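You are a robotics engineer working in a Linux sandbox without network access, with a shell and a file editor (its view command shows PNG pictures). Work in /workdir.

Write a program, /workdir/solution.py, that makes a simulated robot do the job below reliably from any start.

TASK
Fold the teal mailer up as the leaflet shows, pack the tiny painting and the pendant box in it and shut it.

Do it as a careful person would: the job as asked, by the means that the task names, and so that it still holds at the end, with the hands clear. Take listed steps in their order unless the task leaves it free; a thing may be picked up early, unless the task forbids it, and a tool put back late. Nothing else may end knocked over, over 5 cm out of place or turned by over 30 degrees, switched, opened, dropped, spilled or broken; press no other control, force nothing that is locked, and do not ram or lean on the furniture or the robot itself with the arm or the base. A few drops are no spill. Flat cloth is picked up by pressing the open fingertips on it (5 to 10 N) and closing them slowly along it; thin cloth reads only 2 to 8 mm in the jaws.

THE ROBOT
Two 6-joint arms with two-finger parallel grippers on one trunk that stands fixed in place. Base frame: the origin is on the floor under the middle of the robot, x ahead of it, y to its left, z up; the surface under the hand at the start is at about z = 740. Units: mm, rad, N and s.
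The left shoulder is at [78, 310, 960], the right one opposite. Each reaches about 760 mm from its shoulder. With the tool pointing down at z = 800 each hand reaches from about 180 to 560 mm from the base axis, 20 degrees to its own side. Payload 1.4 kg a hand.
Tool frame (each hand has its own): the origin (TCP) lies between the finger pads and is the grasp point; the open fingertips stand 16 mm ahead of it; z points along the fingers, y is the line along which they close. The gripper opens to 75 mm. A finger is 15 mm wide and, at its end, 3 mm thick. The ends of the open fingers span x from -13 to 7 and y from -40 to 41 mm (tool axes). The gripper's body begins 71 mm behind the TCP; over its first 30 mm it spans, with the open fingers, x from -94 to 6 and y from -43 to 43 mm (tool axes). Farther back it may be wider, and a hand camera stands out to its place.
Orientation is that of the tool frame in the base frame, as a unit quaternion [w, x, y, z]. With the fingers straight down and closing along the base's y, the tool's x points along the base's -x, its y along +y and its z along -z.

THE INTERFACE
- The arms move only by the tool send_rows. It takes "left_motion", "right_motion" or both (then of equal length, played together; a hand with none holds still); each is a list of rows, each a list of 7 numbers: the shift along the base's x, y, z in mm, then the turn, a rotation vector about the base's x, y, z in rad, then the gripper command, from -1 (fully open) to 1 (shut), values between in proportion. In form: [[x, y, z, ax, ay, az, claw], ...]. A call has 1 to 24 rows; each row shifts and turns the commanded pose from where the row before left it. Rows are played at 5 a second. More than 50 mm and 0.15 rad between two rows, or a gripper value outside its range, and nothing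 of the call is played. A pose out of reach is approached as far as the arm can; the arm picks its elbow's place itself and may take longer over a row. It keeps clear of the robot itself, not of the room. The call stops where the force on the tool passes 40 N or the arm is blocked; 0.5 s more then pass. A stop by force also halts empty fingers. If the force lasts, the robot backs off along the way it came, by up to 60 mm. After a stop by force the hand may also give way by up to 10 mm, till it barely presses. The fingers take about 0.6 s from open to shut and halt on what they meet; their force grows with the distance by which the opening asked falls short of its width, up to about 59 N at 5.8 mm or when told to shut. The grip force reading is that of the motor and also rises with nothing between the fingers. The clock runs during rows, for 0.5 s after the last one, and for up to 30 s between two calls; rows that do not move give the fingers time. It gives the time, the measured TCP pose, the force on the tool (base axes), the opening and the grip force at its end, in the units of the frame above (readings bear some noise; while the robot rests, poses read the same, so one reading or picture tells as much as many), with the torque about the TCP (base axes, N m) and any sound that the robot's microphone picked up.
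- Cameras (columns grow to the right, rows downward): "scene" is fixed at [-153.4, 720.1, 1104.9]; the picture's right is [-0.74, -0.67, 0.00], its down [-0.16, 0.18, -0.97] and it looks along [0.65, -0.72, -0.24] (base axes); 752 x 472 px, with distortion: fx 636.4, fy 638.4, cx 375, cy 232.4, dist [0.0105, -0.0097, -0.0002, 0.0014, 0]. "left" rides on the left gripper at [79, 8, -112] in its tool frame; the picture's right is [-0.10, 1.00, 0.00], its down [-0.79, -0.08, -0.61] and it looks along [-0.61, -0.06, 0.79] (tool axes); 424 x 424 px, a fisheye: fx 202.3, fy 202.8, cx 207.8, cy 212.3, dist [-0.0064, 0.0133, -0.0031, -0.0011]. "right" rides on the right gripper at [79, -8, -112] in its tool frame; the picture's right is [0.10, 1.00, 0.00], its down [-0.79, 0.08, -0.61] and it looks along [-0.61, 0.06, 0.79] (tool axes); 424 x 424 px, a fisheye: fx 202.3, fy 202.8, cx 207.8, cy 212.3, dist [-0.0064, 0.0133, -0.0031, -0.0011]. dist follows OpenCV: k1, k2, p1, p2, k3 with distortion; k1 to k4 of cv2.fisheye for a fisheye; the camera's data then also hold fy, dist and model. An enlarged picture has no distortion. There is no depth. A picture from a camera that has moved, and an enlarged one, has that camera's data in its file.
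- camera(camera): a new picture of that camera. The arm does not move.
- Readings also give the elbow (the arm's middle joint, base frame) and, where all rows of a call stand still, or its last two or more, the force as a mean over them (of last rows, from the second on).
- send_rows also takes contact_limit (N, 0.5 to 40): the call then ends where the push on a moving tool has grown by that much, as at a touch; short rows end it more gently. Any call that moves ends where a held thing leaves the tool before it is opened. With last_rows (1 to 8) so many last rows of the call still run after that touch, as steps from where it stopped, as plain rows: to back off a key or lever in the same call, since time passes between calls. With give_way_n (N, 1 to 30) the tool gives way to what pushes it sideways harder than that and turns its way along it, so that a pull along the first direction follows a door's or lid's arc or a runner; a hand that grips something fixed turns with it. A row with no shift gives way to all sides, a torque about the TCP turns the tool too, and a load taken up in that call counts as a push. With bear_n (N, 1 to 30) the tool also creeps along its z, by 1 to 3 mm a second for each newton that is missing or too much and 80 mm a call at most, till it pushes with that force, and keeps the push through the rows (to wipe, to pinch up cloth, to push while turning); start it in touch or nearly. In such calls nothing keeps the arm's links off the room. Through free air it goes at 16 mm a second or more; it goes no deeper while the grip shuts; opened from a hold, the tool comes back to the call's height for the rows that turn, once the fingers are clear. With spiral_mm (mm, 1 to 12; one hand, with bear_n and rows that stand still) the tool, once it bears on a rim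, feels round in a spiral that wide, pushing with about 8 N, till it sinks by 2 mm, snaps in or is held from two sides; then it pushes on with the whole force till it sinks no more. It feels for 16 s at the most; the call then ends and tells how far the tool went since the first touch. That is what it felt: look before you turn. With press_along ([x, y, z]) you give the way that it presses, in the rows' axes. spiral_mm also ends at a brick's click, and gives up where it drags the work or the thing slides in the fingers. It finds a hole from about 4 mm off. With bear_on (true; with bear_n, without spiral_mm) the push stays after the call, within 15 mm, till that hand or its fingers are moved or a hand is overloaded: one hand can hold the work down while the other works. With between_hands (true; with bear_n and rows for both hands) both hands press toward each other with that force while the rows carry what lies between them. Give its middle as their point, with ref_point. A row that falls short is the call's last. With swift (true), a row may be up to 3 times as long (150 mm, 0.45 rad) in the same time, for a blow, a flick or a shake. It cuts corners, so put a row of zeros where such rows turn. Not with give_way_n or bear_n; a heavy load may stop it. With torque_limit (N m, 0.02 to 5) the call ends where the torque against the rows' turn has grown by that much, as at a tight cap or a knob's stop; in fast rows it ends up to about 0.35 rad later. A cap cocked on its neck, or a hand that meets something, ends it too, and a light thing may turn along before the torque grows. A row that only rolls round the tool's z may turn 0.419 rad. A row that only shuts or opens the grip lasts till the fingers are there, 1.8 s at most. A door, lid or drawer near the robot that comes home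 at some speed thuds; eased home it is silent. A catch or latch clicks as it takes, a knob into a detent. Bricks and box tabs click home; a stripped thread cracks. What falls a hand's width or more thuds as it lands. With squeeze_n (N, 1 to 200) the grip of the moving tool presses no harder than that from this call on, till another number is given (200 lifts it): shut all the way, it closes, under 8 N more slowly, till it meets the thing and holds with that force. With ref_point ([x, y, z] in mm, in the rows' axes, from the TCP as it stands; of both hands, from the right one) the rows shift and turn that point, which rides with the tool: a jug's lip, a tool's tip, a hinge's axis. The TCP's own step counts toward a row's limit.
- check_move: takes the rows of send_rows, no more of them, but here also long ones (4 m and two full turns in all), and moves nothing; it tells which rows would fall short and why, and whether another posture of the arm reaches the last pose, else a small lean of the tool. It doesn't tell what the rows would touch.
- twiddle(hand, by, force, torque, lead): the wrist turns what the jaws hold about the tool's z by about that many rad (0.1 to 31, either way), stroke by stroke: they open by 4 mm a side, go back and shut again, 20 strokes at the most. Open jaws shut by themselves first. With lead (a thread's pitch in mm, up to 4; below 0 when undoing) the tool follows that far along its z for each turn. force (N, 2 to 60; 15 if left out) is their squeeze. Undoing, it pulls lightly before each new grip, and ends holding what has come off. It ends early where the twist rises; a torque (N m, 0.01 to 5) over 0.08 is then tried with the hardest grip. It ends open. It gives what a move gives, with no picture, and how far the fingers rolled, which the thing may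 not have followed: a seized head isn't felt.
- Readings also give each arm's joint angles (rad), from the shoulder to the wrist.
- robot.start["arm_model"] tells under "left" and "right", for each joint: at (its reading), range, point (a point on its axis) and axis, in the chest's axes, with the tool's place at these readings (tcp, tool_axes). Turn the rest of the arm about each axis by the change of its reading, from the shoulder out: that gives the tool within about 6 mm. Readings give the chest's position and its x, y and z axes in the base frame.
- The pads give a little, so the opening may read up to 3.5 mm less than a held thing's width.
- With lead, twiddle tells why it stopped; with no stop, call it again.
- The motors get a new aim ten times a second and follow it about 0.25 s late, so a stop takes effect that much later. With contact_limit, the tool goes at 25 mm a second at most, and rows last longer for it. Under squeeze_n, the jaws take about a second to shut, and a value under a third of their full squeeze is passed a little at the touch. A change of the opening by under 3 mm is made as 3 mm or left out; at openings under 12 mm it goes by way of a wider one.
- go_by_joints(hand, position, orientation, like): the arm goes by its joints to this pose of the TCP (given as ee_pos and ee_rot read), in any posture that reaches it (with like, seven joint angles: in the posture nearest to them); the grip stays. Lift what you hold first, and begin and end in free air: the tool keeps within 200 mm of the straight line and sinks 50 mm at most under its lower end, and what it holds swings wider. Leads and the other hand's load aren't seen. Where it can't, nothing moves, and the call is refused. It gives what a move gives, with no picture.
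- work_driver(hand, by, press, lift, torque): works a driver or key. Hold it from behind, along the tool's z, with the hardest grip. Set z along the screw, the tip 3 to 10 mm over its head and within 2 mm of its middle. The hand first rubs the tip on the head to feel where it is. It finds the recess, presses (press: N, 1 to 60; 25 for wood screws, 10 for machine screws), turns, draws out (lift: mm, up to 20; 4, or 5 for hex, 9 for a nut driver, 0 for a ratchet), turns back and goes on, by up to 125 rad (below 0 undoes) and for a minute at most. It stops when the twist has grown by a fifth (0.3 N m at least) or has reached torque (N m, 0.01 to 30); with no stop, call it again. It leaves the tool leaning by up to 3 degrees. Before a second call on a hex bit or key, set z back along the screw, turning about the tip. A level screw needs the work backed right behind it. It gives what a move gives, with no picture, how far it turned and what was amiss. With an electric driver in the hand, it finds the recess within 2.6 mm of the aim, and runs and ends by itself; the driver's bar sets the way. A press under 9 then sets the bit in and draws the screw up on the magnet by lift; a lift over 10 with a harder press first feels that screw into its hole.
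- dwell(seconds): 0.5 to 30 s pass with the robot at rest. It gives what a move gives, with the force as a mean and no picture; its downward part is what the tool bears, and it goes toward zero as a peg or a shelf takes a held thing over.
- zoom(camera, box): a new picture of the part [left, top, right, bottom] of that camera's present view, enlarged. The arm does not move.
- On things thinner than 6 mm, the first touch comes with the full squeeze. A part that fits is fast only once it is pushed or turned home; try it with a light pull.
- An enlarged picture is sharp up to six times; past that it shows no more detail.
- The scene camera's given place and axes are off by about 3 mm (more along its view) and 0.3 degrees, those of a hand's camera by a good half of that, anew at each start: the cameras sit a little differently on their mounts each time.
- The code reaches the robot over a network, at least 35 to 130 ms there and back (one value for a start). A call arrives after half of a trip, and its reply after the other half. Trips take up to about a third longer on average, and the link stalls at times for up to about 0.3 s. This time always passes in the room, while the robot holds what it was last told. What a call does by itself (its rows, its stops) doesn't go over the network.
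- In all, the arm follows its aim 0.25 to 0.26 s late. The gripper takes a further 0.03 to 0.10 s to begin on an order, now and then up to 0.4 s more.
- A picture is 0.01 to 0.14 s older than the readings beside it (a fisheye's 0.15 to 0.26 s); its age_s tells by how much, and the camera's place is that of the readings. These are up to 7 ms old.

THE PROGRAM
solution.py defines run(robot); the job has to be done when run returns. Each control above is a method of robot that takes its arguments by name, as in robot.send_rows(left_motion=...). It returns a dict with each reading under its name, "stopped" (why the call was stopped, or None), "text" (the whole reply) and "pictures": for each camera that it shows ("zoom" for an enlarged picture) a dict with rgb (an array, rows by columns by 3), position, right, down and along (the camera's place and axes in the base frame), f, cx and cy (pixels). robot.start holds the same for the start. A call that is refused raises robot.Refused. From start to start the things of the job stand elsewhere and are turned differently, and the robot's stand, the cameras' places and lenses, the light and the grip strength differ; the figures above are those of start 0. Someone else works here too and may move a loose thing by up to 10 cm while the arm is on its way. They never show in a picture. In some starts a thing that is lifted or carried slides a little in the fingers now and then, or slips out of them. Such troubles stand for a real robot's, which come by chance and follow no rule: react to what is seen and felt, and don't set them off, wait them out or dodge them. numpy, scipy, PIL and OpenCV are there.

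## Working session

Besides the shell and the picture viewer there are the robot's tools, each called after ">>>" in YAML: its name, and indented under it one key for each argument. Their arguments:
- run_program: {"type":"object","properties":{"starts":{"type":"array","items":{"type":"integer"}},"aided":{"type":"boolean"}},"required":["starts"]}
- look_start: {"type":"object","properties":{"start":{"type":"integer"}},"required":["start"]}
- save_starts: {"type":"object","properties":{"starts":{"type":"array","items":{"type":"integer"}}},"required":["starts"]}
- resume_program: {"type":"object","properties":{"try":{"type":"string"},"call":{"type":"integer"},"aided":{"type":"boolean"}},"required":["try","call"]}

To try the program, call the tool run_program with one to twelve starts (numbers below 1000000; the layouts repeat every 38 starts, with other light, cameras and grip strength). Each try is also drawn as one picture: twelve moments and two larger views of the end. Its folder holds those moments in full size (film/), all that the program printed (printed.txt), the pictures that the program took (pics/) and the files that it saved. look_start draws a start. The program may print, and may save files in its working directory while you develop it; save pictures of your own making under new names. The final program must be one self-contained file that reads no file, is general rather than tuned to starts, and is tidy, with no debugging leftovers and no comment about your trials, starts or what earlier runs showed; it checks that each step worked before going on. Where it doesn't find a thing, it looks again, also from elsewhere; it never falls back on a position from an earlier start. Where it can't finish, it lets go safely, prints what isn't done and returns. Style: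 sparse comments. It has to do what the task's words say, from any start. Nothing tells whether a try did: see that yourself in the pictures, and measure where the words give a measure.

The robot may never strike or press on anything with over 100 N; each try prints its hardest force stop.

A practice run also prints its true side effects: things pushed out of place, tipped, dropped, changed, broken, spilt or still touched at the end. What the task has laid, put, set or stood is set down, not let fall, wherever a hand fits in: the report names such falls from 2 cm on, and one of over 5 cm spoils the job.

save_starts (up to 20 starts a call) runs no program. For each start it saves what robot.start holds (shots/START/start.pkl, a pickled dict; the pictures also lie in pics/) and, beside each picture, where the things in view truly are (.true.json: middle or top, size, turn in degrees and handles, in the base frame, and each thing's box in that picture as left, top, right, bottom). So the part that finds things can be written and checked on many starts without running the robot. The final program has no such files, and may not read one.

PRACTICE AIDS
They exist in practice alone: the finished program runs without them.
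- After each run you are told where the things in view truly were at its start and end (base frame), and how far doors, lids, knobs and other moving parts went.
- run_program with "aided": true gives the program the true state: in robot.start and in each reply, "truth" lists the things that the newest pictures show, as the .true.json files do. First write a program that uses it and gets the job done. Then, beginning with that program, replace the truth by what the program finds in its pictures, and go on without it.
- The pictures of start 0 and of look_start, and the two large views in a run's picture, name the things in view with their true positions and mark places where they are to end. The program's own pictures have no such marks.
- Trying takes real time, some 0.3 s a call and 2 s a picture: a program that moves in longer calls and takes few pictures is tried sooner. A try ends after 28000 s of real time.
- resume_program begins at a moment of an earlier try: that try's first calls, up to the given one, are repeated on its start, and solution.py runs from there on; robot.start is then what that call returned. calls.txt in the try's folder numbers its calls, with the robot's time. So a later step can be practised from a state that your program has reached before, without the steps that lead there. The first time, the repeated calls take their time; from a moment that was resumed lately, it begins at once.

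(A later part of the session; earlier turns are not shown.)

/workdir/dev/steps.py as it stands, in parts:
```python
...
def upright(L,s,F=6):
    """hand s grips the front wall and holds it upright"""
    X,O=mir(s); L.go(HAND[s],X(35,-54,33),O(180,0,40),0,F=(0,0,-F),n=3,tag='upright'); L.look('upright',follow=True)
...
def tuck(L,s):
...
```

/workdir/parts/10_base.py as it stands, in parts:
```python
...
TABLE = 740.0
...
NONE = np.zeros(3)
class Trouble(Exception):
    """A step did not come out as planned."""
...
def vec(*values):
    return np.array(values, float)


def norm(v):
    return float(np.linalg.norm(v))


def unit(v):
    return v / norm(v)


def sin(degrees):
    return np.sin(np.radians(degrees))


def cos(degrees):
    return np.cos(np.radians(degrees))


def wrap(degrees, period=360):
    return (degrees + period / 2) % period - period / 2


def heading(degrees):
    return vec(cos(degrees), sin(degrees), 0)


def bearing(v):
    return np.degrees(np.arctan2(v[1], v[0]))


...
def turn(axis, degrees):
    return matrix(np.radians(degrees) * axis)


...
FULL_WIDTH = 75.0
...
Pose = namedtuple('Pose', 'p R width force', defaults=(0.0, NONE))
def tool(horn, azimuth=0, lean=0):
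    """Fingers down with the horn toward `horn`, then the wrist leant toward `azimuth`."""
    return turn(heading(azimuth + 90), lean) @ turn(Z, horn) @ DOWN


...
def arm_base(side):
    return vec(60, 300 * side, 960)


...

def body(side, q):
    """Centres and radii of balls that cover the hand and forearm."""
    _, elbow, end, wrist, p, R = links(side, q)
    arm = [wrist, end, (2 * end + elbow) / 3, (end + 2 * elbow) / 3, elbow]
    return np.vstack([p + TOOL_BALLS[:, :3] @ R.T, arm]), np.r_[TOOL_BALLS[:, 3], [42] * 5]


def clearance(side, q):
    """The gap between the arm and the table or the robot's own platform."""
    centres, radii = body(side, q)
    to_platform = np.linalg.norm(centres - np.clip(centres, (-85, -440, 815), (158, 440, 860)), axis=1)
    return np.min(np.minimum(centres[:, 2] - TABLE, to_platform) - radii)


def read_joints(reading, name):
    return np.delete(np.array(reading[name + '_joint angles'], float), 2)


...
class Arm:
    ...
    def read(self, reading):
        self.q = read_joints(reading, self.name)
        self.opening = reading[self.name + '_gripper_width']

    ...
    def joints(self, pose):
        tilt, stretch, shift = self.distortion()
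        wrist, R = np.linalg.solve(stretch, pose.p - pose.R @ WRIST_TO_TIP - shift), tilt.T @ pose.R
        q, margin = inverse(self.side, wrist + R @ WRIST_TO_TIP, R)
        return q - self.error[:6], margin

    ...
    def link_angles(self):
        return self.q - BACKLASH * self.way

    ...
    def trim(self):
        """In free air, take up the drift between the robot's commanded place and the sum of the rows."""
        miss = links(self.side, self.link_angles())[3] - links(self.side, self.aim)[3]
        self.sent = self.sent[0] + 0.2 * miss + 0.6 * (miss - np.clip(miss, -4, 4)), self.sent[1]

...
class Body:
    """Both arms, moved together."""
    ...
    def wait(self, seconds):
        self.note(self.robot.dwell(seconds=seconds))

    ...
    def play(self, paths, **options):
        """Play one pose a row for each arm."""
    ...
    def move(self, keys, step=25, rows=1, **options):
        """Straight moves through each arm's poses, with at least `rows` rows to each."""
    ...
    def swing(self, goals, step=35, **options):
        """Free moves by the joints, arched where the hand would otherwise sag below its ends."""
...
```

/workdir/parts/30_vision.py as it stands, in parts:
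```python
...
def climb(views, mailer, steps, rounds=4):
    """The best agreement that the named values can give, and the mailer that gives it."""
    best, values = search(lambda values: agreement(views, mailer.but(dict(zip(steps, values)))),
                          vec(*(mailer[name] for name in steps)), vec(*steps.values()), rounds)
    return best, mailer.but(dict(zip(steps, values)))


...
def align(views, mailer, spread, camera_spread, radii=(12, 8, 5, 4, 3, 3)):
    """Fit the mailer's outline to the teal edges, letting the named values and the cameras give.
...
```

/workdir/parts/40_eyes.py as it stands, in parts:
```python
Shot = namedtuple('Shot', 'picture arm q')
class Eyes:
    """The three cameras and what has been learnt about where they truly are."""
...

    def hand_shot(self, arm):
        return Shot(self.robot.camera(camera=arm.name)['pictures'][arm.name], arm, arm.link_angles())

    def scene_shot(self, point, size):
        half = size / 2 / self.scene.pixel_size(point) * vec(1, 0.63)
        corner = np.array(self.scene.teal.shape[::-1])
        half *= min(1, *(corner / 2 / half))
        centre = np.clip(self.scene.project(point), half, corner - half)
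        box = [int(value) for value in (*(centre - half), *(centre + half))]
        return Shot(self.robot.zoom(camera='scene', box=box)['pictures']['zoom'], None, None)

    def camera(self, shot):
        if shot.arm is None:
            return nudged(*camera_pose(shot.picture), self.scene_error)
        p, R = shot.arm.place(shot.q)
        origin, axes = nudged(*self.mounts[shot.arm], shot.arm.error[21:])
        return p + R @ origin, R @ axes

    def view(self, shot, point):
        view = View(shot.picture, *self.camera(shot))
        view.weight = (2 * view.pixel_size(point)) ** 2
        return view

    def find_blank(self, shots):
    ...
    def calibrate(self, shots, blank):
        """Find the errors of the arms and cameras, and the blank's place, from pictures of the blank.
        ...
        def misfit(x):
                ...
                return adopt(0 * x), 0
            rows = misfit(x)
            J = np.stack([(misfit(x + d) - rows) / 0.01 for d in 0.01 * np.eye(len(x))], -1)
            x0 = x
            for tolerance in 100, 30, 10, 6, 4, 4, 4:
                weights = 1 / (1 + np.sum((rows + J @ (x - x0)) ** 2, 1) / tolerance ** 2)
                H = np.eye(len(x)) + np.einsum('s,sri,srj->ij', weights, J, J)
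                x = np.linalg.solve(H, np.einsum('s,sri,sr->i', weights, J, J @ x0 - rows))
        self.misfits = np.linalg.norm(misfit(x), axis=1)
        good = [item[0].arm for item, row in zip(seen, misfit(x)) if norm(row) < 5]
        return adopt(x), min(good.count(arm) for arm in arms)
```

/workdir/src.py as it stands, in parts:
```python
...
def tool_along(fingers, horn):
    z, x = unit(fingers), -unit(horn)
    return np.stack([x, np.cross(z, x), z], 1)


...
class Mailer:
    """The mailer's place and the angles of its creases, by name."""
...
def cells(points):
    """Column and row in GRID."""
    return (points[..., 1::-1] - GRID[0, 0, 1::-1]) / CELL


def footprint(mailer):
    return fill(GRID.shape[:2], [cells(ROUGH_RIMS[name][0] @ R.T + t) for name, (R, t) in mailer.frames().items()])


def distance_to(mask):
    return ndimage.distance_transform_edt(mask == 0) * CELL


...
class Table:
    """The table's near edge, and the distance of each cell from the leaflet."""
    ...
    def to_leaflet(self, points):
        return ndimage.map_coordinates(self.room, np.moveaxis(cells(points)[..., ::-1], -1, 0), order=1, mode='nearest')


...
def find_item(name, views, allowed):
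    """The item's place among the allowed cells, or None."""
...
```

```bash
cd /workdir && cat > parts/50_hand.py <<'EOF'


# ---------------------------------------------------------------- hands at the mailer

class Hand:
    """An arm at work in the mailer's frame, which is mirrored in x if `flip` is -1."""

    def __init__(self, job, arm, flip):
        self.job, self.arm, self.flip = job, arm, flip

    def axes(self):
        return self.job.mailer.axes * (self.flip, 1, 1)

    def to_room(self, pose):
        axes = self.axes()
        R = axes @ pose.R * (1, self.flip, 1)
        return Pose(self.job.mailer.origin + axes @ pose.p, R, pose.width, axes @ pose.force)

    def from_room(self, pose):
        axes = self.axes().T
        R = axes @ pose.R * (1, self.flip, 1)
        return Pose(axes @ (pose.p - self.job.mailer.origin), R, pose.width, axes @ pose.force)

    def goal(self):
        return self.from_room(self.arm.goal())

    def pose(self):
        return self.from_room(self.arm.pose())

    def spot(self, name, x, y):
        return (self.job.mailer.spot(name, self.flip * x, y) - self.job.mailer.origin) @ self.axes()

    def own(self, name):
        """The name of a panel on this hand's side."""
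        return name, self.flip

    def go(self, *poses, **options):
        go({self: poses}, **options)

    def follow(self, poses, **options):
        follow({self: poses}, **options)

    def hover(self, *poses, **options):
        """A straight move that ends in free air."""
        self.go(*poses, **options)
        self.arm.trim()

    def fly(self, pose):
        self.job.body.swing({self.arm: self.to_room(pose)})


def in_room(paths):
    return {hand.arm: [hand.to_room(pose) for pose in poses] for hand, poses in paths.items()}


def go(keys, **options):
    next(iter(keys)).job.body.move(in_room(keys), **options)


def follow(paths, **options):
    next(iter(paths)).job.body.play(in_room(paths), **options)


def at(x, y, z, R, width=0.0, force=NONE):
    return Pose(vec(x, y, z), R, width, force)


def by_finger(p, R, width, side, force=NONE):
    """The pose that puts one fingertip, the one toward `side`, at p."""
    return Pose(p - np.sign(R[:, 1] @ side) * width / 2 * R[:, 1], R, width, force)


def shifted(pose, by=NONE, width=None, force=NONE):
    return Pose(pose.p + by, pose.R, pose.width if width is None else width, force)


def drawn_back(pose, distance, width):
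    return shifted(pose, -distance * pose.R[:, 2], width)


def swung(pose, centre, axis, degrees):
    R = turn(axis, degrees)
    return pose._replace(p=centre + R @ (pose.p - centre), R=R @ pose.R)


def on_wall(outward, hinge, radius, angle, gap):
    """A point `gap` outside a wall that is raised by `angle`."""
    along, out = outward * cos(angle) + Z * sin(angle), outward * sin(angle) - Z * cos(angle)
    return hinge * outward + CARD / 2 * Z + radius * along + gap * out


def sided(arm, p, horn, azimuth, lean, width=0.0):
    """A pose in the room, given as for the right arm and mirrored for the left."""
    s = -arm.side
    return Pose(p * vec(1, s, 1), tool(s * horn, s * azimuth, lean), width)
EOF
cat > parts/60_job.py <<'EOF'


# ---------------------------------------------------------------- what is known of the table

class Job:
    def __init__(self, robot):
        self.body = Body(robot)
        self.eyes = Eyes(robot, self.body)
        self.mailer = self.table = self.main = self.other = None
        self.items = {}

    def stand_back(self):
        self.body.swing({arm: sided(arm, vec(380, -300, 940), 0, 180, 25) for arm in self.body.arms})

    def survey(self):
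        """Look the table over, and calibrate both arms on the flat blank."""
        body, eyes = self.body, self.eyes
        shots = list(eyes.first_shots)
        for _ in range(3):
            self.stand_back()
            shots += eyes.hand_shots()
            blank = eyes.find_blank(shots)
            shots.append(eyes.scene_shot(blank.middle, 600))
            target = np.clip(blank.middle, (360, -60, TABLE), (440, 60, TABLE))
            for azimuth, lean, distance, spin, aside in [
                    (-175, 45, 170, -40, 70), (-125, 5, 110, -80, 70), (-100, 25, 110, -80, 0),
                    (-100, 60, 170, -80, 0), (-100, 60, 170, 0, 0), (-100, 45, 110, 40, 0),
                    (-125, 45, 170, 80, 0), (-150, 45, 240, 80, 70)]:
                goals = {}
                for arm in body.arms:
                    pose = sided(arm, -aside * Y, azimuth + 180 + spin, azimuth, lean)
                    goals[arm] = pose._replace(p=target + pose.p - distance * pose.R[:, 2])
                body.swing(goals)
                shots += eyes.hand_shots()
            shots.append(eyes.scene_shot(blank.middle, 600))
            self.mailer, support = eyes.calibrate(shots, blank)
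            if support >= 7:
                break
            shots = []
        else:
            raise Trouble('the flat mailer was not found')
        views = [eyes.view(shot, self.mailer.origin) for shot in shots if shot.arm]
        self.table = Table(views, self.mailer)
        self.items = {name: find_item(name, views, self.open_table()) for name in GOODS}
        self.stand_back()

    def open_table(self):
        return ((distance_to(footprint(self.mailer)) > 15) & (self.table.room > 20)
                & (GRID[..., 0] > self.table.edge + 10))

    def look(self, creases=()):
        """Measure the mailer's place and creases; those that have just been bent come with a guess."""
        guess = self.mailer.but(dict(creases))
        target = guess.origin + guess.axes @ vec(0, 40, 40)
        shots = [*self.eyes.hand_shots(), self.eyes.scene_shot(target, 520)]
        views = [self.eyes.view(shot, target) for shot in shots]
        self.mailer = fit_mailer(views, guess, list(dict(creases)))
        self.note('look', shots, guess, creases)  #D

    def note(self, *args):  #D
        pass  #D

    def peek(self, tag):  #D
        pass  #D
EOF
python3 - <<'EOF'
s=open('/workdir/parts/40_eyes.py').read()
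a=s.index("    def hand_shot"); b=s.index("    def scene_shot")
s=s[:a]+'''    def hand_shots(self):
        self.body.wait(0.5)
        return [Shot(self.robot.camera(camera=arm.name)['pictures'][arm.name], arm, arm.link_angles())
                for arm in self.body.arms]

'''+s[b:]
s=s.replace("        self.misfits = np.linalg.norm(misfit(x), axis=1)\n","")
open('/workdir/parts/40_eyes.py','w').write(s)
s=open('/workdir/parts/30_vision.py').read()
s+='''

def fit_mailer(views, guess, creases):
    _, mailer = climb(views, guess, {'x': 8, 'y': 8, 'yaw': 4, **dict.fromkeys(creases, 10)}, 3)
    spread = {'x': 20, 'y': 20, 'yaw': 10, **{name: 12 if name in creases else 1.5 for name in PANELS if name != 'base'}}
    return align(views, mailer, spread, (1.0, 0.003), (8, 5, 4, 3, 3))[0]
'''
open('/workdir/parts/30_vision.py','w').write(s)
EOF
cat > parts/65_goods.py <<'EOF'


# ---------------------------------------------------------------- handling the goods

GOODS_LEAN, GOODS_SQUEEZE = 30, 10


def has_room(job, arm, pose, margin=0.08):
    q, reach = arm.joints(pose)
    centres, radii = body(arm.side, q + arm.error[:6])
    return (reach > margin and np.all(centres[1:, 2] - radii[1:] > TABLE + 3) and platform_gap(centres, radii) > 10
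            and np.all(job.table.to_leaflet(centres) > radii + 5))


def item_grip(item, azimuth, lean, width=FULL_WIDTH):
    """Fingers across the item's short side, with the horn toward `azimuth` and the wrist leant back from it."""
    return Pose(item.p + 7 * sin(lean) * heading(azimuth) + (2.5 + 7 * sin(lean)) * Z,
                tool(azimuth, azimuth + 180, lean), width)


def grips_for(job, arm, item):
    """The ways to take an item that the arm can reach, the best first."""
    ways = [(wrap(item.yaw + half), lean) for half in (0, 180) for lean in range(0, 50, 5)]
    ways.sort(key=lambda way: abs(way[1] - GOODS_LEAN) + abs(way[0]) / 4)
    return [way for way in ways if has_room(job, arm, item_grip(item, *way))
            and arm.reach(shifted(item_grip(item, *way), 30 * Z)) > 0.03]


def spot_item(job, name, near=None):
    """Look for an item: round a place, then from farther back all over the table."""
    for attempt in range(3):
        allowed = job.open_table()
        if attempt == 0 and near is not None:
            allowed &= np.linalg.norm(GRID - near, axis=-1) < 150
        else:
            x, y = (380, -300) if attempt < 2 else (420, -120)
            job.body.swing({arm: sided(arm, vec(x, y, 940), 0, 180, 25) for arm in job.body.arms})
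        item = find_item(name, [job.eyes.view(shot, job.mailer.origin) for shot in job.eyes.hand_shots()], allowed)
        job.note('item', name, item)  #D
        if item:
            job.items[name] = item
            return item
    raise Trouble(f'the {name} was not found')


def holds(arm, name):
    return abs(arm.opening + 1.5 - GOODS[name][1]) < 5


def pick_up(job, arm, name):
    """Grip an item and lift it a little. Gives the tool's lean."""
    body = job.body
    item = job.items[name] or spot_item(job, name)
    for _ in range(6):
        ways = grips_for(job, arm, item)
        if not ways:
            raise Trouble(f'the {name} is out of reach')
        azimuth, lean = ways[0]
        body.swing({arm: drawn_back(shifted(item_grip(item, azimuth, lean), 25 * Z), 45, FULL_WIDTH)})
        before, item = item, spot_item(job, name, item.p)
        if norm(item.p - before.p) > 20 or abs(wrap(item.yaw - azimuth, 180)) > 20:
            continue
        grip = item_grip(item, azimuth + wrap(item.yaw - azimuth, 180), lean)
        body.move({arm: [shifted(grip, 30 * Z), grip]}, step=10, rows=3)
        body.move({arm: [shifted(grip, width=0)]}, rows=7, squeeze_n=GOODS_SQUEEZE)
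        job.peek('gripped')  #D
        if holds(arm, name):
            body.move({arm: [shifted(grip, 24 * Z, 0)]}, rows=4)
            if holds(arm, name):
                return lean
        body.move({arm: [grip, drawn_back(shifted(grip, 25 * Z), 45, FULL_WIDTH)]}, rows=3)
        item = spot_item(job, name, item.p)
    raise Trouble(f'the {name} could not be picked up')


def parking_place(job, arm, name):
    """A place to the arm's side that the folding leaves alone."""
    others = [item.p for item in job.items.values() if item and item.name != name]
    to_blank = distance_to(footprint(job.mailer))

    def room(p):
        column, row = np.rint(cells(p)).astype(int)
        gaps = [to_blank[row, column] - 45, job.table.to_leaflet(p[None])[0] - 20, *(norm(p - q) - 50 for q in others)]
        return min(*gaps, 70) - norm(p[:2] - (520, 400 * arm.side)) / 4

    return max((vec(x, y * arm.side, TABLE) for x in range(400, 580, 20) for y in range(380, 460, 20)), key=room)


def goods_arms(job):
    """Each item with the arm on its side."""
    names = sorted(GOODS, key=lambda name: -(job.items[name] or spot_item(job, name)).p[1])
    return list(zip(job.body.arms, names))


def clear_table(job):
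    """Move the goods out of the way of the folding."""
    for arm, name in goods_arms(job):
        for _ in range(4):
            lean = pick_up(job, arm, name)
            parked = Item(name, parking_place(job, arm, name), 0)
            place = item_grip(parked, 0, lean, 0)
            job.body.move({arm: [shifted(place, 24 * Z)]}, step=15)
            carried = holds(arm, name)
            job.body.move({arm: [place]}, rows=5)
            job.body.move({arm: [shifted(place, width=FULL_WIDTH)]}, rows=4)
            job.body.move({arm: [drawn_back(shifted(place, 25 * Z), 45, FULL_WIDTH)]})
            if norm(spot_item(job, name, parked.p if carried else None).p - parked.p) < 30:
                break
        else:
            raise Trouble(f'the {name} could not be moved aside')
    job.stand_back()
EOF
cat > parts/70_drag.py <<'EOF'


# ---------------------------------------------------------------- laying the blank ready

DRAG_EDGES = [(vec(0, -102.5, 0), vec(0, 270.3, 0)),
              *((vec(-x, y, 0), vec(x, y, 0)) for x, y in ((134.7, 78), (211.5, 0), (126.6, 177), (134.7, -78)))]
BLANK_RIM = np.concatenate([points for points, _ in ROUGH_RIMS.values()])


def blank_at(middle, yaw):
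    x, y, _ = middle - 65 * heading(yaw + 90)
    return Mailer({'x': x, 'y': y, 'yaw': yaw})


def blanks_between(a, b, count):
    return [blank_at(a.middle + t * (b.middle - a.middle), a['yaw'] + t * wrap(b['yaw'] - a['yaw']))
            for t in np.linspace(0, 1, count)]


def edge_pose(arm, blank, edge, outward, lean, gap, height, force=NONE):
    """Shut fingertips beside an edge of the blank."""
    out = blank.axes @ outward
    p = blank.origin + blank.axes @ edge + gap * out + height * Z
    return Pose(p, tool(bearing(out) - 90 * arm.side, bearing(arm_base(arm.side) - p), lean), 0.0, force)


def drag_hold(job, start, end):
    """For each arm the edge, its outward direction and the tool's lean with which to drag, or None."""
    blanks = blanks_between(start, end, 5)
    gaps = [job.table.to_leaflet(blank.origin + BLANK_RIM @ blank.axes.T).min() for blank in blanks]
    if min(gaps[1:]) < min(gaps[0], 12):
        return None

    def fits(arm, edge, outward, lean):
        poses = [edge_pose(arm, blank, edge, outward, lean, 10, 0) for blank in blanks]
        return (all(pose.p[0] > job.table.edge + 20 and has_room(job, arm, pose, 0.15) for pose in poses)
                and all(arm.reach(shifted(poses[i], 60 * Z)) > 0.05 for i in (0, -1)))

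    holds = []
    for a, b in DRAG_EDGES:
        if (blanks[2].axes @ (a - b))[1] < 0:
            a, b = b, a
        if min((blank.axes @ unit(a - b))[1] for blank in blanks) > cos(58):
            hold = {}
            for arm, edge, outward in zip(job.body.arms, (a, b), (unit(a - b), unit(b - a))):
                lean = next((lean for lean in range(0, 30, 4) if fits(arm, edge, outward, lean)), None)
                hold[arm] = edge, outward, lean
            leans = [lean for *_, lean in hold.values()]
            if None not in leans:
                holds.append((max(leans) + norm((a + b) / 2 - 65 * Y) / 6, hold))
    return min(holds, key=lambda item: item[0])[1] if holds else None


def drag(job, end, hold):
    """Squeeze the blank between two fingertips that slide on the table."""
    body, press, squeeze = job.body, 2.0, 3.0
    count = int(max(norm(end.middle - job.mailer.middle) / 10, abs(wrap(end['yaw'] - job.mailer['yaw'])) / 3)) + 2
    blanks = blanks_between(job.mailer, end, count)

    def poses(blank, gap, height, down=0.0, inward=0.0):
        return {arm: [edge_pose(arm, blank, *way, gap, height, -down * Z - inward * blank.axes @ way[1])]
                for arm, way in hold.items()}

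    for key, rows in ((16, 12), 3), ((15, 0, press / 2), 3), ((3, 0, press, squeeze), 4):
        body.move(poses(blanks[0], *key), rows=rows)
    paths = {arm: [poses(blank, 3, 0, press, squeeze)[arm][0] for blank in blanks] for arm in hold}
    body.play({arm: [b._replace(force=b.force + press * unit(b.p - a.p + 1e-6)) for a, b in zip(path, path[1:])]
               for arm, path in paths.items()})
    for key in (16, 5), (16, 60):
        body.move(poses(end, *key), rows=2)
    job.mailer = end


def work_distance(job, reach_behind):
    """How far from the robot to fold: on the table, and clear of the leaflet."""
    leaflet = GRID[(job.table.room == 0) & (np.abs(GRID[..., 1]) < 150)][:, 0].min()
    return max(min(395, leaflet - reach_behind), job.table.edge + 85)


def lay_blank(job):
    """Drag the blank till it lies before the robot with its lid to one side."""
    job.look()
    for _ in range(8):
        blank = job.mailer
        yaw = 180 * round(blank['yaw'] / 180)
        goal = blank_at(vec(work_distance(job, 232), 0, TABLE), yaw)
        if norm(blank.middle - goal.middle) < 15 and abs(blank['yaw'] - yaw) < 5:
            flip = 1 if yaw % 360 else -1
            arms = job.body.arms[::-flip]
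            job.main, job.other = (Hand(job, arm, flip) for arm in arms)
            return

        def distance(other):
            return norm(other.middle - goal.middle) / 4 + abs(other['yaw'] - yaw)

        middles = [goal.middle + dx * X for dx in (0, -30, 30, 60)] + [(goal.middle + blank.middle) / 2, blank.middle]
        ends = [blank_at(middle, blank['yaw'] + t * (yaw - blank['yaw'])) for middle in middles
                for t in np.linspace(0, 1, 7)]
        for end in sorted(ends, key=distance):
            hold = drag_hold(job, blank, end)
            if hold:
                break
        else:
            break
        job.body.swing({arm: edge_pose(arm, blank, *way, 16, 60) for arm, way in hold.items()})
        job.look()
        if norm(job.mailer.middle - blank.middle) < 10 and abs(job.mailer['yaw'] - blank['yaw']) < 4:
            drag(job, end, hold)
            job.look()
    raise Trouble('the flat mailer could not be laid ready')
EOF
python3 - <<'EOF'
s=open('/workdir/parts/10_base.py').read()
a=s.index("def clearance"); b=s.index("def read_joints")
s=s[:a]+'''def platform_gap(centres, radii):
    return np.min(np.linalg.norm(centres - np.clip(centres, (-85, -440, 815), (158, 440, 860)), axis=1) - radii)


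def clearance(side, q):
    """The gap between the arm and the table or the robot's own platform."""
    centres, radii = body(side, q)
    return min(np.min(centres[:, 2] - TABLE - radii), platform_gap(centres, radii))


'''+s[b:]
s=s.replace("def body(side, q):","def arm_balls(side, q):").replace("= body(side, q)","= arm_balls(side, q)")
open('/workdir/parts/10_base.py','w').write(s)
s=open('/workdir/parts/65_goods.py').read()
s=s.replace("= body(arm.side","= arm_balls(arm.side")
open('/workdir/parts/65_goods.py','w').write(s)
EOF
```

```text
(no output)
```

```bash
cd /workdir && cat > parts/75_walls.py <<'EOF'


# ---------------------------------------------------------------- back and front walls
# The lid lies to the main hand's side, and the hands' x points to the robot.
# Card springs back, so each crease is bent well past its angle and held there for a while.

def hold_down(hand, x, y, R, force, height):
    hand.fly(at(x, y, height, R))
    hand.go(at(x, y, 18, R), rows=5)
    hand.go(at(x, y, 5, R, force=-force * Z), rows=4)


def lift_lid_end(job):
    """Drag the tuck's end upward by friction, which leaves the lid standing off the table."""
    main, other = job.main, job.other
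    R = tool(180, 90, 5)

    def edge(y, z, force=NONE):
        return by_finger(vec(0, y, z), R, FULL_WIDTH, Y, force)

    for push in 6, 7.5, 9, 9:
        main.fly(edge(280, 40))
        job.look()
        hold_down(other, 0, -20, tool(180, -85, 55), 1.7 * push, 60)
        main.hover(edge(280, 12), rows=3)
        main.go(edge(279, 0, -0.7 * Z), edge(270.3, 0, vec(0, -2, -0.5)), rows=3)
        hold = other.goal()
        go({main: [edge(270.3, 0, vec(0, -0.7 * push, -0.5))],
            other: [shifted(hold, force=hold.force + 0.35 * push * Y)]}, rows=3)
        path = []
        for z in 0.3, 0.6, 1, 1.5, 2, 3, 4.5, 7, 10, 14, 19, 25, *range(32, 113, 8):
            y = np.interp(z, [0, 12, 32, 52, 72, 83, 93, 102, 112], [270.3, 269.8, 267.3, 262.5, 255.8, 251.8, 245.8, 239, 230])
            path.append(edge(y, z, -push * min(1, 0.7 + z / 60) * vec(0, cos(0.18 * z), sin(0.18 * z))))
        main.follow(path)
        job.peek('flicked')  #D
        top = main.pose().p + FULL_WIDTH / 2 * Y
        go({main: [edge(top[1] + 8, top[2] + 8)], other: [hold]}, rows=3)
        main.hover(edge(292, top[2]), rows=3)
        job.look({'lid': 8, 'back': 0, 'tuck': 0})
        if job.mailer.spot('tuck', 0, 270)[2] > TABLE + 14:
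            return
        other.go(shifted(other.goal(), 55 * Z))
    raise Trouble('the lid could not be lifted')


def fold_back(job):
    """Get under the lid, follow it down to the back wall and bend that over."""
    main = job.main
    low, flat = tool(180, 90, 55), tool(180, 90, 68)
    main.hover(at(0, 295, 25, low))
    main.go(at(0, 290, 7, low), at(0, 255, 7, low), rows=3)
    main.go(at(0, 245, 35, low), at(0, 225, 80, flat), at(0, 195, 118, flat), at(0, 165, 105, flat),
            at(0, 128, 42, flat), Pose(on_wall(Y, 54, 74, 24, 4), flat), step=20)
    job.peek('in')  #D
    path = [Pose(on_wall(Y, 54, np.interp(a, [28, 60], [74, 52]), a, 4), tool(180, 90, np.interp(a, [30, 140], [68, 15])))
            for a in range(28, 147, 6)]
    main.go(*path, step=15)
    main.go(Pose(on_wall(Y, 54, 52, 146, 4), path[-1].R, force=vec(0, -3, -4)), rows=4)
    job.peek('pressed')  #D
    job.body.wait(15)
    main.hover(*path[:3:-3], at(0, 140, 35, low), at(0, 230, 50, low))
    job.other.go(shifted(job.other.goal(), 55 * Z))
    job.other.hover(at(-30, -150, 40, tool(180, -90, 55)))
    job.look({'back': 80, 'lid': job.mailer['lid']})


def fold_front(job):
    """Rock the blank back by its tuck, get under the front wall and bend that over."""
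    main, other = job.main, job.other
    R, low = tool(180, 0, 35), tool(180, -90, 55)
    grip = Pose(main.spot('tuck', 0, 242), R)
    above = shifted(grip, vec(40, 0, 60), 60)
    main.hover(at(40, 200, 240, tool(180, 40, 40), 60), above)
    main.go(shifted(grip, width=60), rows=4)
    main.go(grip, rows=3, squeeze_n=25)
    rock = [swung(grip, 54 * Y, X, -a) for a in range(0, 25, 3)]
    main.go(*rock, step=12)
    job.peek('rocked')  #D
    other.go(at(-30, -135, 6, low), rows=3)
    other.go(at(-30, -101, 3, low), rows=4)
    main.go(*rock[:2:-1], step=12)
    main.go(shifted(rock[3], width=60), rows=3)
    main.go(shifted(rock[3], vec(40, 0, 60), 60), at(190, 40, 240, R))
    main.hover(at(170, 10, 130, tool(180, -5, 35)))
    job.look({'front': 8, 'back': job.mailer['back']})
    hold_down(main, 5, 12, tool(180, -5, 35), 16, 70)
    hold, path = main.goal(), []
    for a in range(8, 143, 4):
        push = np.interp(a, [8, 25, 125, 140], [1.5, 3, 2.5, 5]) * vec(0, sin(a), cos(a))
        path.append(Pose(on_wall(-Y, 54, 47, a, 4) - 25 * X, low, force=push))
    follow({other: path, main: [shifted(hold, force=hold.force - pose.force[1] / 2 * Y) for pose in path]})
    job.peek('pressed')  #D
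    job.body.wait(15)
    follow({other: [shifted(pose) for pose in path[:10:-4]] + [at(-25, -110, 60, low)], main: [hold]})
    other.hover(at(0, -230, 120, tool(180, -90, 30)))
    main.hover(shifted(hold, 95 * Z))
    job.look({'front': 80, 'back': job.mailer['back']})


def grip_front(hand):
    grip = Pose(hand.spot('front', 35, -86), tool(180, 0, 40))
    hand.hover(shifted(grip, 45 * Z, 40))
    hand.go(shifted(grip, width=40), rows=4)
    hand.go(grip, rows=3, squeeze_n=45)
    return grip


def hold_front_upright(hand):
    hand.go(at(35, -54, 33, tool(180, 0, 40), force=-6 * Z), rows=3)
    hand.job.look({'front': 90})


def leave_front(hand):
    grip = hand.pose()._replace(R=hand.goal().R, width=30)
    hand.go(grip, rows=3)
    hand.hover(shifted(grip, vec(45, 0, 70)), at(200, -60, 130, tool(180, 0, 40)))
    hand.job.look({'front': 80})


def turn_round(job):
    """Take the front wall and turn the mailer to face the robot."""
    main, start = job.main, job.mailer
    grip = shifted(grip_front(main), 3 * Z)
    end = {'x': work_distance(job, 215) + 15, 'y': 0, 'yaw': start['yaw'] + wrap(-90 - start['yaw'])}
    path = []
    for t in np.linspace(0, 1, 25)[1:]:
        job.mailer = start.but({name: start[name] + t * (end[name] - start[name]) for name in end})
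        path.append(main.to_room(grip))
    job.body.play({main.arm: path})
    job.other.flip = -main.flip
    hold_front_upright(main)
EOF
cat > parts/80_sides.py <<'EOF'


# ---------------------------------------------------------------- ears and side walls
# The mailer faces the robot, and each hand's x points to its own side.

def fold_ears(hand):
    """Sweep this side's ears inward."""
    job = hand.job
    for name, y, azimuths in ('back ear', 58, (5, -40)), ('front ear', -54, (-45, -15)):
        path = []
        for a in range(-15, 150, 8):
            azimuth = np.interp(a, [0, 135], azimuths)
            along = heading(-np.sign(y) * a)
            p = vec(85, y, 20) + 34 * along + 6 * np.sign(y) * np.cross(Z, along)
            path.append(Pose(p, tool(azimuth + 90, azimuth, 55)))
        hand.hover(shifted(path[0], vec(70, 0, 45)))
        hand.go(path[0], rows=3)
        hand.go(*path, step=12)
        job.peek('ear')  #D
        job.body.wait(10)
        hand.hover(*path[:8:-3], shifted(path[8], vec(60, 0, 30)), step=12)
        job.look({hand.own(name): 78})


def fold_all_ears(job):
    fold_ears(job.other)
    leave_front(job.main)
    job.other.hover(at(100, -60, 110, tool(180, 0, 40), 40))
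    grip_front(job.other)
    hold_front_upright(job.other)
    fold_ears(job.main)


def leaning(out, front):
    """Fingers that close across the side wall, the wrist leant outward and toward the robot."""
    return turn(Y, out) @ tool(90, -90, front)


def astride(x, z, out, width, force=(0, 0)):
    """Fingers on both sides of the side wall, the inner one at x and z."""
    return by_finger(vec(x, -10, z), leaning(out, 35), width, -X, vec(force[0], 0, force[1]))


def raise_side(hand, holder, lift):
    """While the holder lifts the mailer, get under this side's flaps and stand them up."""
    R, hold = leaning(50, 10), holder.goal()
    hand.hover(at(245, -15, 70, R))
    hand.go(at(240, -15, 14, R), rows=3)
    holder.follow(lift)
    hand.job.peek('lifted')  #D
    hand.go(at(190, -15, 16, R), rows=3)
    path = [Pose(on_wall(X, 88.3, 102, a, 5) - 15 * Y,
                 leaning(np.interp(a, [20, 90], [50, 40]), np.interp(a, [20, 70], [10, 35]))) for a in range(20, 93, 6)]
    go({holder: [hold], hand: path[:1]}, rows=5)
    hand.job.peek('side 20')  #D
    hand.go(*path, step=12)
    hand.job.peek('side 92')  #D


def roll_side(hand, width):
    """Roll the inner wall over the top of the outer one till it is level."""
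    hand.follow([astride(85 - 39 * sin(a) + 4 * cos(a), 60 + 39 * cos(a) + 4 * sin(a), 40 - 19 * a / 90,
                         min(width, 1.6 * a), (-1.8 * cos(a), -1.8 * sin(a))) for a in np.arange(0, 91, 7.5)])
    hand.job.peek('rolled')  #D


def brace(hand):
    """Press on this side's ears and draw them together, which stands the long walls upright."""
    R = tool(180, 0, 62)
    hand.hover(at(170, 0, 110, R, FULL_WIDTH))
    hand.hover(at(78, 2, 76, R, FULL_WIDTH), rows=3)
    hand.go(at(78, 2, 62, R, FULL_WIDTH, -5 * Z), rows=4)
    hand.go(at(78, 0, 57, R, 56, -6 * Z), at(78, 0, 53, R, 36, -7 * Z), rows=6)
    hand.job.look({'front': 87, 'back': 85})


def unbrace(hand):
    R = tool(180, 0, 62)
    hand.go(at(78, 0, 54, R, 36), at(80, -3, 72, R, 36), rows=3)
    hand.hover(at(150, -20, 120, tool(180, 0, 45), 36))


def pinch_side(hand):
    """Lead the inner wall down, and pinch it against the outer one at the floor."""
    R, down = leaning(-2, 35), (0, -1)
    hand.go(astride(47, 55, 17, 50, down), astride(48, 46, 13, 49, down), step=3)
    hand.go(astride(52, 20, 0, 42, down), step=5)
    hand.go(astride(55, 6, -2, 42, (0, -2)), step=4)
    hand.job.peek('floor')  #D
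    hand.go(astride(62, 6, -2, 30, down), step=3, squeeze_n=40)
    hand.go(at(85, -10, 6, R, force=-Z), rows=8)
    hand.job.peek('pinched')  #D
    hand.go(at(85, -10, 6, R), rows=4, squeeze_n=4)
    hand.go(at(85, -10, 8, R, 24), rows=4)
    hand.hover(at(85, -30, 90, R, 24), rows=4)


def press_middle(hand):
    R = tool(90, -90, 25)
    hand.go(at(84, -5, 85, R), at(84, -5, 66, R), rows=3)
    for force in 3, 10, 18:
        hand.go(at(84, -5, 62, R, force=-force * Z), rows=3)
    hand.hover(at(84, -5, 90, R), rows=4)


def press_edge(hand):
    R = tool(180, -15, 55)
    hand.hover(at(95, -20, 100, R))
    hand.go(at(73, -5, 72, R), rows=3)
    for force in 5, 12:
        hand.go(at(73, -5, 61, R, force=-force * Z), rows=4)
    hand.go(at(73, -5, 64, R), rows=3)
    hand.hover(at(90, -20, 100, R), rows=3)


def side_angles(hand, outer, top, inner):
    return {hand.own('outer'): outer, hand.own('top'): top, hand.own('inner'): inner}


def start_first_side(job):
    main, other = job.main, job.other
    raise_side(main, other, [shifted(other.goal(), z * Z) for z in (11, 22, 33, 45)])
    roll_side(main, 52)
    job.body.wait(4)
    main.hover(astride(65, 100, 30, 52), astride(150, 125, 40, 52), step=20)
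    job.mailer = job.mailer.but(side_angles(main, 45, 25, 25))
    leave_front(other)
    job.look(side_angles(main, 45, 25, 25))


def lock_first_side(job):
    main, other = job.main, job.other
    brace(other)
    main.hover(astride(165, 125, 40, 52), astride(165, 88, 40, 52))
    main.go(astride(120, 92, 40, 52), astride(85, 90, 35, 52), astride(60, 78, 30, 52, (0, -0.5)),
            astride(45, 64, 21, 52, (0, -1)), step=8)
    job.peek('level')  #D
    pinch_side(main)
    job.look(side_angles(main, 90, 77, 100))
    press_middle(main)
    unbrace(other)
    job.look(side_angles(main, 90, 80, 99))
    press_edge(main)
    job.look(side_angles(main, 90, 90, 90))


def on_lid(length, lean, gap=0.0, x=0.0):
    """A point `gap` outside the lid, which leans in from the upright by `lean`."""
    return vec(x, 54 - length * sin(lean) + gap * cos(lean), 60.5 + length * cos(lean) + gap * sin(lean))


def hold_side(hand):
    R = leaning(0, 35)
    hand.hover(at(85, -30, 95, R, 34))
    hand.go(at(85, -8, 50, R, 34), at(85, -8, 25, R, 34), rows=3)
    hand.go(at(85, -8, 25, R), rows=4, squeeze_n=30)
    hand.go(at(85, -8, 25, R, force=-6 * Z), rows=3)
    hand.job.look()


def leave_side(hand):
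    grip = hand.pose()._replace(width=0)
    hand.go(grip, rows=3)
    hand.go(grip._replace(width=30), rows=4)
    hand.hover(at(85, -30, 95, leaning(0, 35), 30), at(170, -60, 130, tool(180, 0, 40), 30))


def bend_lid_back(hand):
    """Take the lid's wing out of the side wall's way."""
    R = tool(90, -90, 58)
    hand.hover(at(120, -60, 150, tool(90, -90, 40)), at(25, 5, 140, R))
    hand.go(*(Pose(on_lid(82, lean, -3, 20), R) for lean in range(15, -39, -6)), step=12)
    hand.job.body.wait(5)
    hand.hover(at(25, 5, 140, R), at(200, -40, 150, leaning(30, 20)))
    hand.job.look({'lid': -3})


def start_second_side(job):
    hold_side(job.main)
    bend_lid_back(job.other)


def lock_second_side(job):
    main, other = job.main, job.other
    hold = shifted(main.goal(), force=-2 * Z)
    raise_side(other, main, [swung(hold, 90 * X, Y, a) for a in (0, 3, 6, 9, 12)])
    roll_side(other, 66)
    other.go(astride(47, 60, 19, 52, (0, -1)), step=3)
    pinch_side(other)
    leave_side(main)
    job.look(side_angles(other, 90, 80, 99))
    press_edge(other)
    job.look(side_angles(other, 90, 90, 90))
EOF
cat > parts/85_shut.py <<'EOF'


# ---------------------------------------------------------------- packing and shutting

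def pack(job):
    """Set the goods side by side in the mailer."""
    body = job.body
    job.stand_back()
    for arm, name in goods_arms(job):
        lean = pick_up(job, arm, name)
        job.look()
        mailer = job.mailer
        inside = Item(name, mailer.origin + mailer.axes @ vec(-31 * arm.side, 4, CARD), mailer['yaw'] + 90)
        place = item_grip(inside, inside.yaw, lean, 0)
        lifted = arm.goal()
        beside = shifted(place, 24 * Z + mailer.axes @ vec(-140 * arm.side, -10, 0))
        body.move({arm: [beside._replace(p=vec(*beside.p[:2], lifted.p[2])), shifted(beside, 50 * Z),
                         shifted(place, 74 * Z + mailer.axes @ (-10 * Y))]}, step=15)
        job.peek('over')  #D
        body.move({arm: [shifted(place, 30 * Z), place]}, step=8)
        width = GOODS[name][1] + 7
        body.move({arm: [shifted(place, width=width)]}, rows=4)
        job.peek('set')  #D
        body.move({arm: [drawn_back(shifted(place, 30 * Z), 60, width)]}, step=12)
        body.swing({arm: sided(arm, vec(350, -220, 900), 0, 180, 25)})
        job.look()


def wing_grip(lean, fold, force=NONE):
    """Fingers on a wing that is folded in by `fold`, with the lid leaning in by `lean`."""
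    along, inward = vec(0, -sin(lean), cos(lean)), vec(0, -cos(lean), -sin(lean))
    out = X * cos(fold) + inward * sin(fold)
    R = tool_along(-along * cos(50) - out * sin(50), along * sin(50) - out * cos(50))
    return Pose(on_lid(58, lean, x=77) + 24 * out, R, force=force)


def tuck_grip(lean, angle):
    """Fingers on the tuck's end, which stands at `angle` from the upright."""
    out = vec(0, -sin(angle), cos(angle))
    R = tool_along(-out * cos(20) - X * sin(20), out * sin(20) - X * cos(20))
    return Pose(on_lid(104.5, lean, x=35) + 24 * out, R)


def crease_wings(job):
    hands = job.main, job.other
    for key, rows in ((at(185, -10, 150, tool(180, 0, 50), 40), 1), (drawn_back(wing_grip(0, 0), 65, 40), 1),
                      (drawn_back(wing_grip(0, 0), 0, 40), 4)):
        go({hand: [key] for hand in hands}, rows=rows)
    go({hand: [wing_grip(0, 0)] for hand in hands}, rows=4, squeeze_n=4)
    job.peek('pinched')  #D
    before = 0, 0
    for folds, rows, seconds in ((20, 105), 16, 6), ((105, 45), 16, 6), ((58, 58), 8, 0.5):
        follow({hand: [wing_grip(0, fold, -2 * Z) for fold in np.linspace(a, b, rows)]
                for hand, a, b in zip(hands, before, folds)})
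        job.peek('wings')  #D
        job.body.wait(seconds)
        before = folds
    job.mailer = job.mailer.but({('wing', 1): 57, ('wing', -1): 57})


def let_go(hand, distance):
    grip = hand.goal()
    hand.go(drawn_back(grip, 0, 30), rows=3)
    hand.hover(drawn_back(grip, distance, 30))


def crease_tuck(job):
    main, other = job.main, job.other
    let_go(main, 70)
    other.go(wing_grip(15, 58), rows=3)
    grip = tuck_grip(15, 15)
    main.hover(drawn_back(grip, 65, 40))
    main.go(drawn_back(grip, 0, 40), rows=4)
    main.go(grip, rows=3)
    job.peek('tuck held')  #D
    for start, end, rows, seconds in ((15, 15), (-22, 80), 16, 8), ((-22, 80), (12, 72), 8, 0.5):
        way = np.linspace(start, end, rows)
        follow({main: [tuck_grip(*angles) for angles in way], other: [wing_grip(lean, 58) for lean, _ in way]})
        job.peek('tuck')  #D
        job.body.wait(seconds)
    let_go(main, 55)
    main.hover(at(170, -30, 190, tool(150, -20, 55), 30))
    other.follow([wing_grip(lean, 58, -3 * Z) for lean in (16, 20, 24, 27)])
    job.body.wait(4)
    other.go(wing_grip(15, 58), rows=3)
    let_go(other, 70)
    job.look({'lid': 8, 'tuck': 55, ('wing', 1): 57, ('wing', -1): 57})


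def fork(x, y, z, width, force=(0, 0)):
    """Open fingers from the side: the lower one at x, for the wing; the upper one at y and z, for the tuck."""
    fingers = tool(90, -15, 56)[:, 2]
    R = tool_along(fingers, Y - fingers * fingers[1])
    down = -np.sign(R[2, 1]) * width * R[:, 1]
    return Pose(vec(x - down[0], y, z) + down / 2, R, width, vec(force[0], 0, force[1]))


def lower_lid(job):
    """Lead the lid down by the tuck's root while both wings are pushed inside the walls."""
    hands = job.main, job.other
    lean = job.mailer['lid'] + job.mailer['back'] - 90
    _, y, z = on_lid(104.5, lean)

    def forked(lean, x=75, force=(-2, -2)):
        _, y, z = on_lid(104.5, lean)
        return fork(x, y - np.interp(lean, [10, 50], [14, -3]), z + np.interp(lean, [3, 20], [8, 3]),
                    np.interp(lean, [20, 52], [75, 55]), force)

    go({hand: [fork(150, y - 14, z + 30, FULL_WIDTH)] for hand in hands})
    go({hand: [fork(104, y - 14, z + 28, FULL_WIDTH)] for hand in hands}, step=12)
    for path in ([forked(a, 104, (0, -2)) for a in np.linspace(lean, 18, 7)],
                 [forked(18, x, (-2 * (104 - x) / 29, -2)) for x in np.linspace(100, 75, 7)],
                 [forked(a) for a in range(21, 52, 3)]):
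        follow({hand: path for hand in hands})
        job.peek('forks')  #D
    go({hand: [shifted(hand.goal(), vec(22, 0, -4), force=-1.5 * Z)] for hand in hands}, rows=4)
    job.look({'lid': 45, 'tuck': 62, ('wing', 1): 88, ('wing', -1): 88})


def over_ridge(lean, bend, radius, tilt, force=(0, 0), above=0, wider=0):
    """Open fingers astride the crease between lid and tuck, the front one `radius` down the tuck."""
    across, outside = vec(0, cos(tilt), sin(tilt)), vec(0, cos(lean), sin(lean))
    angle, down = lean + bend, np.cross(across, X)
    front = on_lid(104.5, lean, x=8) + radius * vec(0, -sin(angle), cos(angle)) + 2 * vec(0, cos(angle), sin(angle))
    width = (on_lid(0, lean, 2) - front) @ outside / (across @ outside)
    R = tool_along(down * cos(22) - X * sin(22), -X * cos(22) - down * sin(22))
    return Pose(front + width / 2 * across - (2 + above) * down, R, min(FULL_WIDTH, width + wider), vec(0, *force))


def tuck_in(job):
    """Bend the tuck under and lower it behind the front wall, while the other hand steadies the mailer."""
    main, other = job.main, job.other
    main.go(shifted(main.goal(), vec(55, 0, 12)), rows=3)
    main.hover(at(110, -15, 175, over_ridge(44, 62, 32, 0).R, 70), over_ridge(44, 62, 32, 0, above=40, wider=10))
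    main.go(over_ridge(45, 62, 32, 0, (0, -1.5)), rows=4)
    other.hover(shifted(other.goal(), vec(60, 0, 10)), rows=3)
    job.look({'lid': 45, 'tuck': 62})
    R = tool(90, -10, 55)
    other.hover(at(125, -10, 85, R))
    other.go(at(83, -10, 72, R), at(83, -10, 64, R, force=-8 * Z), rows=4)
    job.look({'lid': 45, 'tuck': 62})
    for way in (np.linspace((45, 62), (47, 90), 7), np.linspace((47, 95), (50, 118), 6),
                np.linspace((52, 118), (60, 118), 5), np.linspace((62, 116), (70, 116), 5)):
        main.follow([over_ridge(lean, bend, np.interp(lean, [58, 68], [36, 28]), np.interp(lean, [48, 68], [0, 22]),
                                (np.interp(bend, [62, 110], [0, 1.5]), -np.interp(bend, [62, 110], [1.5, 4])))
                     for lean, bend in way])
        job.peek('tucking')  #D
    main.go(over_ridge(70, 116, 28, 22, wider=30), over_ridge(70, 116, 28, 22, above=45, wider=30), rows=3)
    other.go(at(83, -10, 66, R), rows=3)
    other.hover(at(150, -10, 100, R))
    job.look({'lid': 65, 'tuck': 105})


def press_shut(job):
    main, R = job.main, tool(180, -20, 35)
    main.hover(Pose(on_lid(85, 65, 25), R))
    main.follow([Pose(on_lid(85, lean, 3), R, force=-np.interp(lean, [70, 90], [2, 8]) * Z) for lean in range(66, 93, 3)])
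    job.body.wait(15)
    main.hover(at(30, -30, 120, R), rows=4)
    job.look({'lid': 90, 'tuck': 90})
EOF
cat > parts/90_run.py <<'EOF'


# ---------------------------------------------------------------- the whole job

STAGES = [Job.survey, clear_table, lay_blank, lift_lid_end, fold_back, fold_front, turn_round, fold_all_ears,
          start_first_side, lock_first_side, start_second_side, lock_second_side, pack,
          crease_wings, crease_tuck, lower_lid, tuck_in, press_shut, Job.stand_back]
EOF
grep -n "squeeze" dev/steps.py | grep -n "wings\|def tuck" ; grep -n "'pinched'\|tuck held\|wings" runs/063_start5/log.txt | head; ls runs/063_start5; cat dev/resume.json; cat res.sh
```

```text
241:266 wings r [102.   40.6 115.3] err [ 2.4 -5.2 -3.2] F [2.1 2.5 1.7] w 2.2
242:266 wings l [-70.   31.5 114.9] err [ 0.8  0.7 -3.6] F [-2.6 -0.2  2.2] w 2.9
243:267     wings ([405.0, 0.0, 746.0], -86.0, 4) bearL=90 bearR=90 fearL=90 innerL=88 innerR=92 lid=3 outerL=90 outerR=90 topL=91 topR=88 wingL=105 wingR=18
244:269 wings r [ 65.8  32.3 117. ] err [-5.   1.4 -1.5] F [ 2.  -1.7  2.5] w 2.2
245:269 wings l [-99.1  38.4 114.7] err [-5.2  1.4 -3.8] F [-1.4 -1.1  2.3] w 2.9
246:270     wings ([411.0, 11.0, 744.0], -85.0, 2) bearL=90 bearR=90 fearR=90 innerL=88 innerR=92 lid=2 outerL=90 outerR=90 topL=91 topR=88 wingL=48 wingR=102
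247:272 wings r [ 91.4  32.5 115.7] err [ 1.7 -1.1 -2.8] F [ 0.5 -2.8  2.7] w 2.2
248:272 wings l [-88.   29.4 115.7] err [ 1.7 -4.2 -2.8] F [ 1.5  1.8 -0.3] w 2.9
249:273     wings ([407.0, -2.0, 743.0], -83.0, 2) bearL=90 bearR=90 fearR=90 innerL=89 innerR=92 outerL=90 outerR=90 topL=91 topR=88 wingL=55 wingR=60
257:281     tuck held ([409.0, 0.0, 742.0], -84.0, 0) back=91 bearL=90 fearL=90 front=89 innerL=89 innerR=92 lid=12 outerL=90 topL=91 topR=88 wingL=57 wingR=59
calls.txt
film
film.png
log.txt
pics
printed.txt
rec.pkl
snaps.pkl
solution.py
{"try":"062_start5","call":311}
#!/bin/bash
echo "{\"try\":\"$1\",\"call\":$2}" > /workdir/dev/resume.json
```

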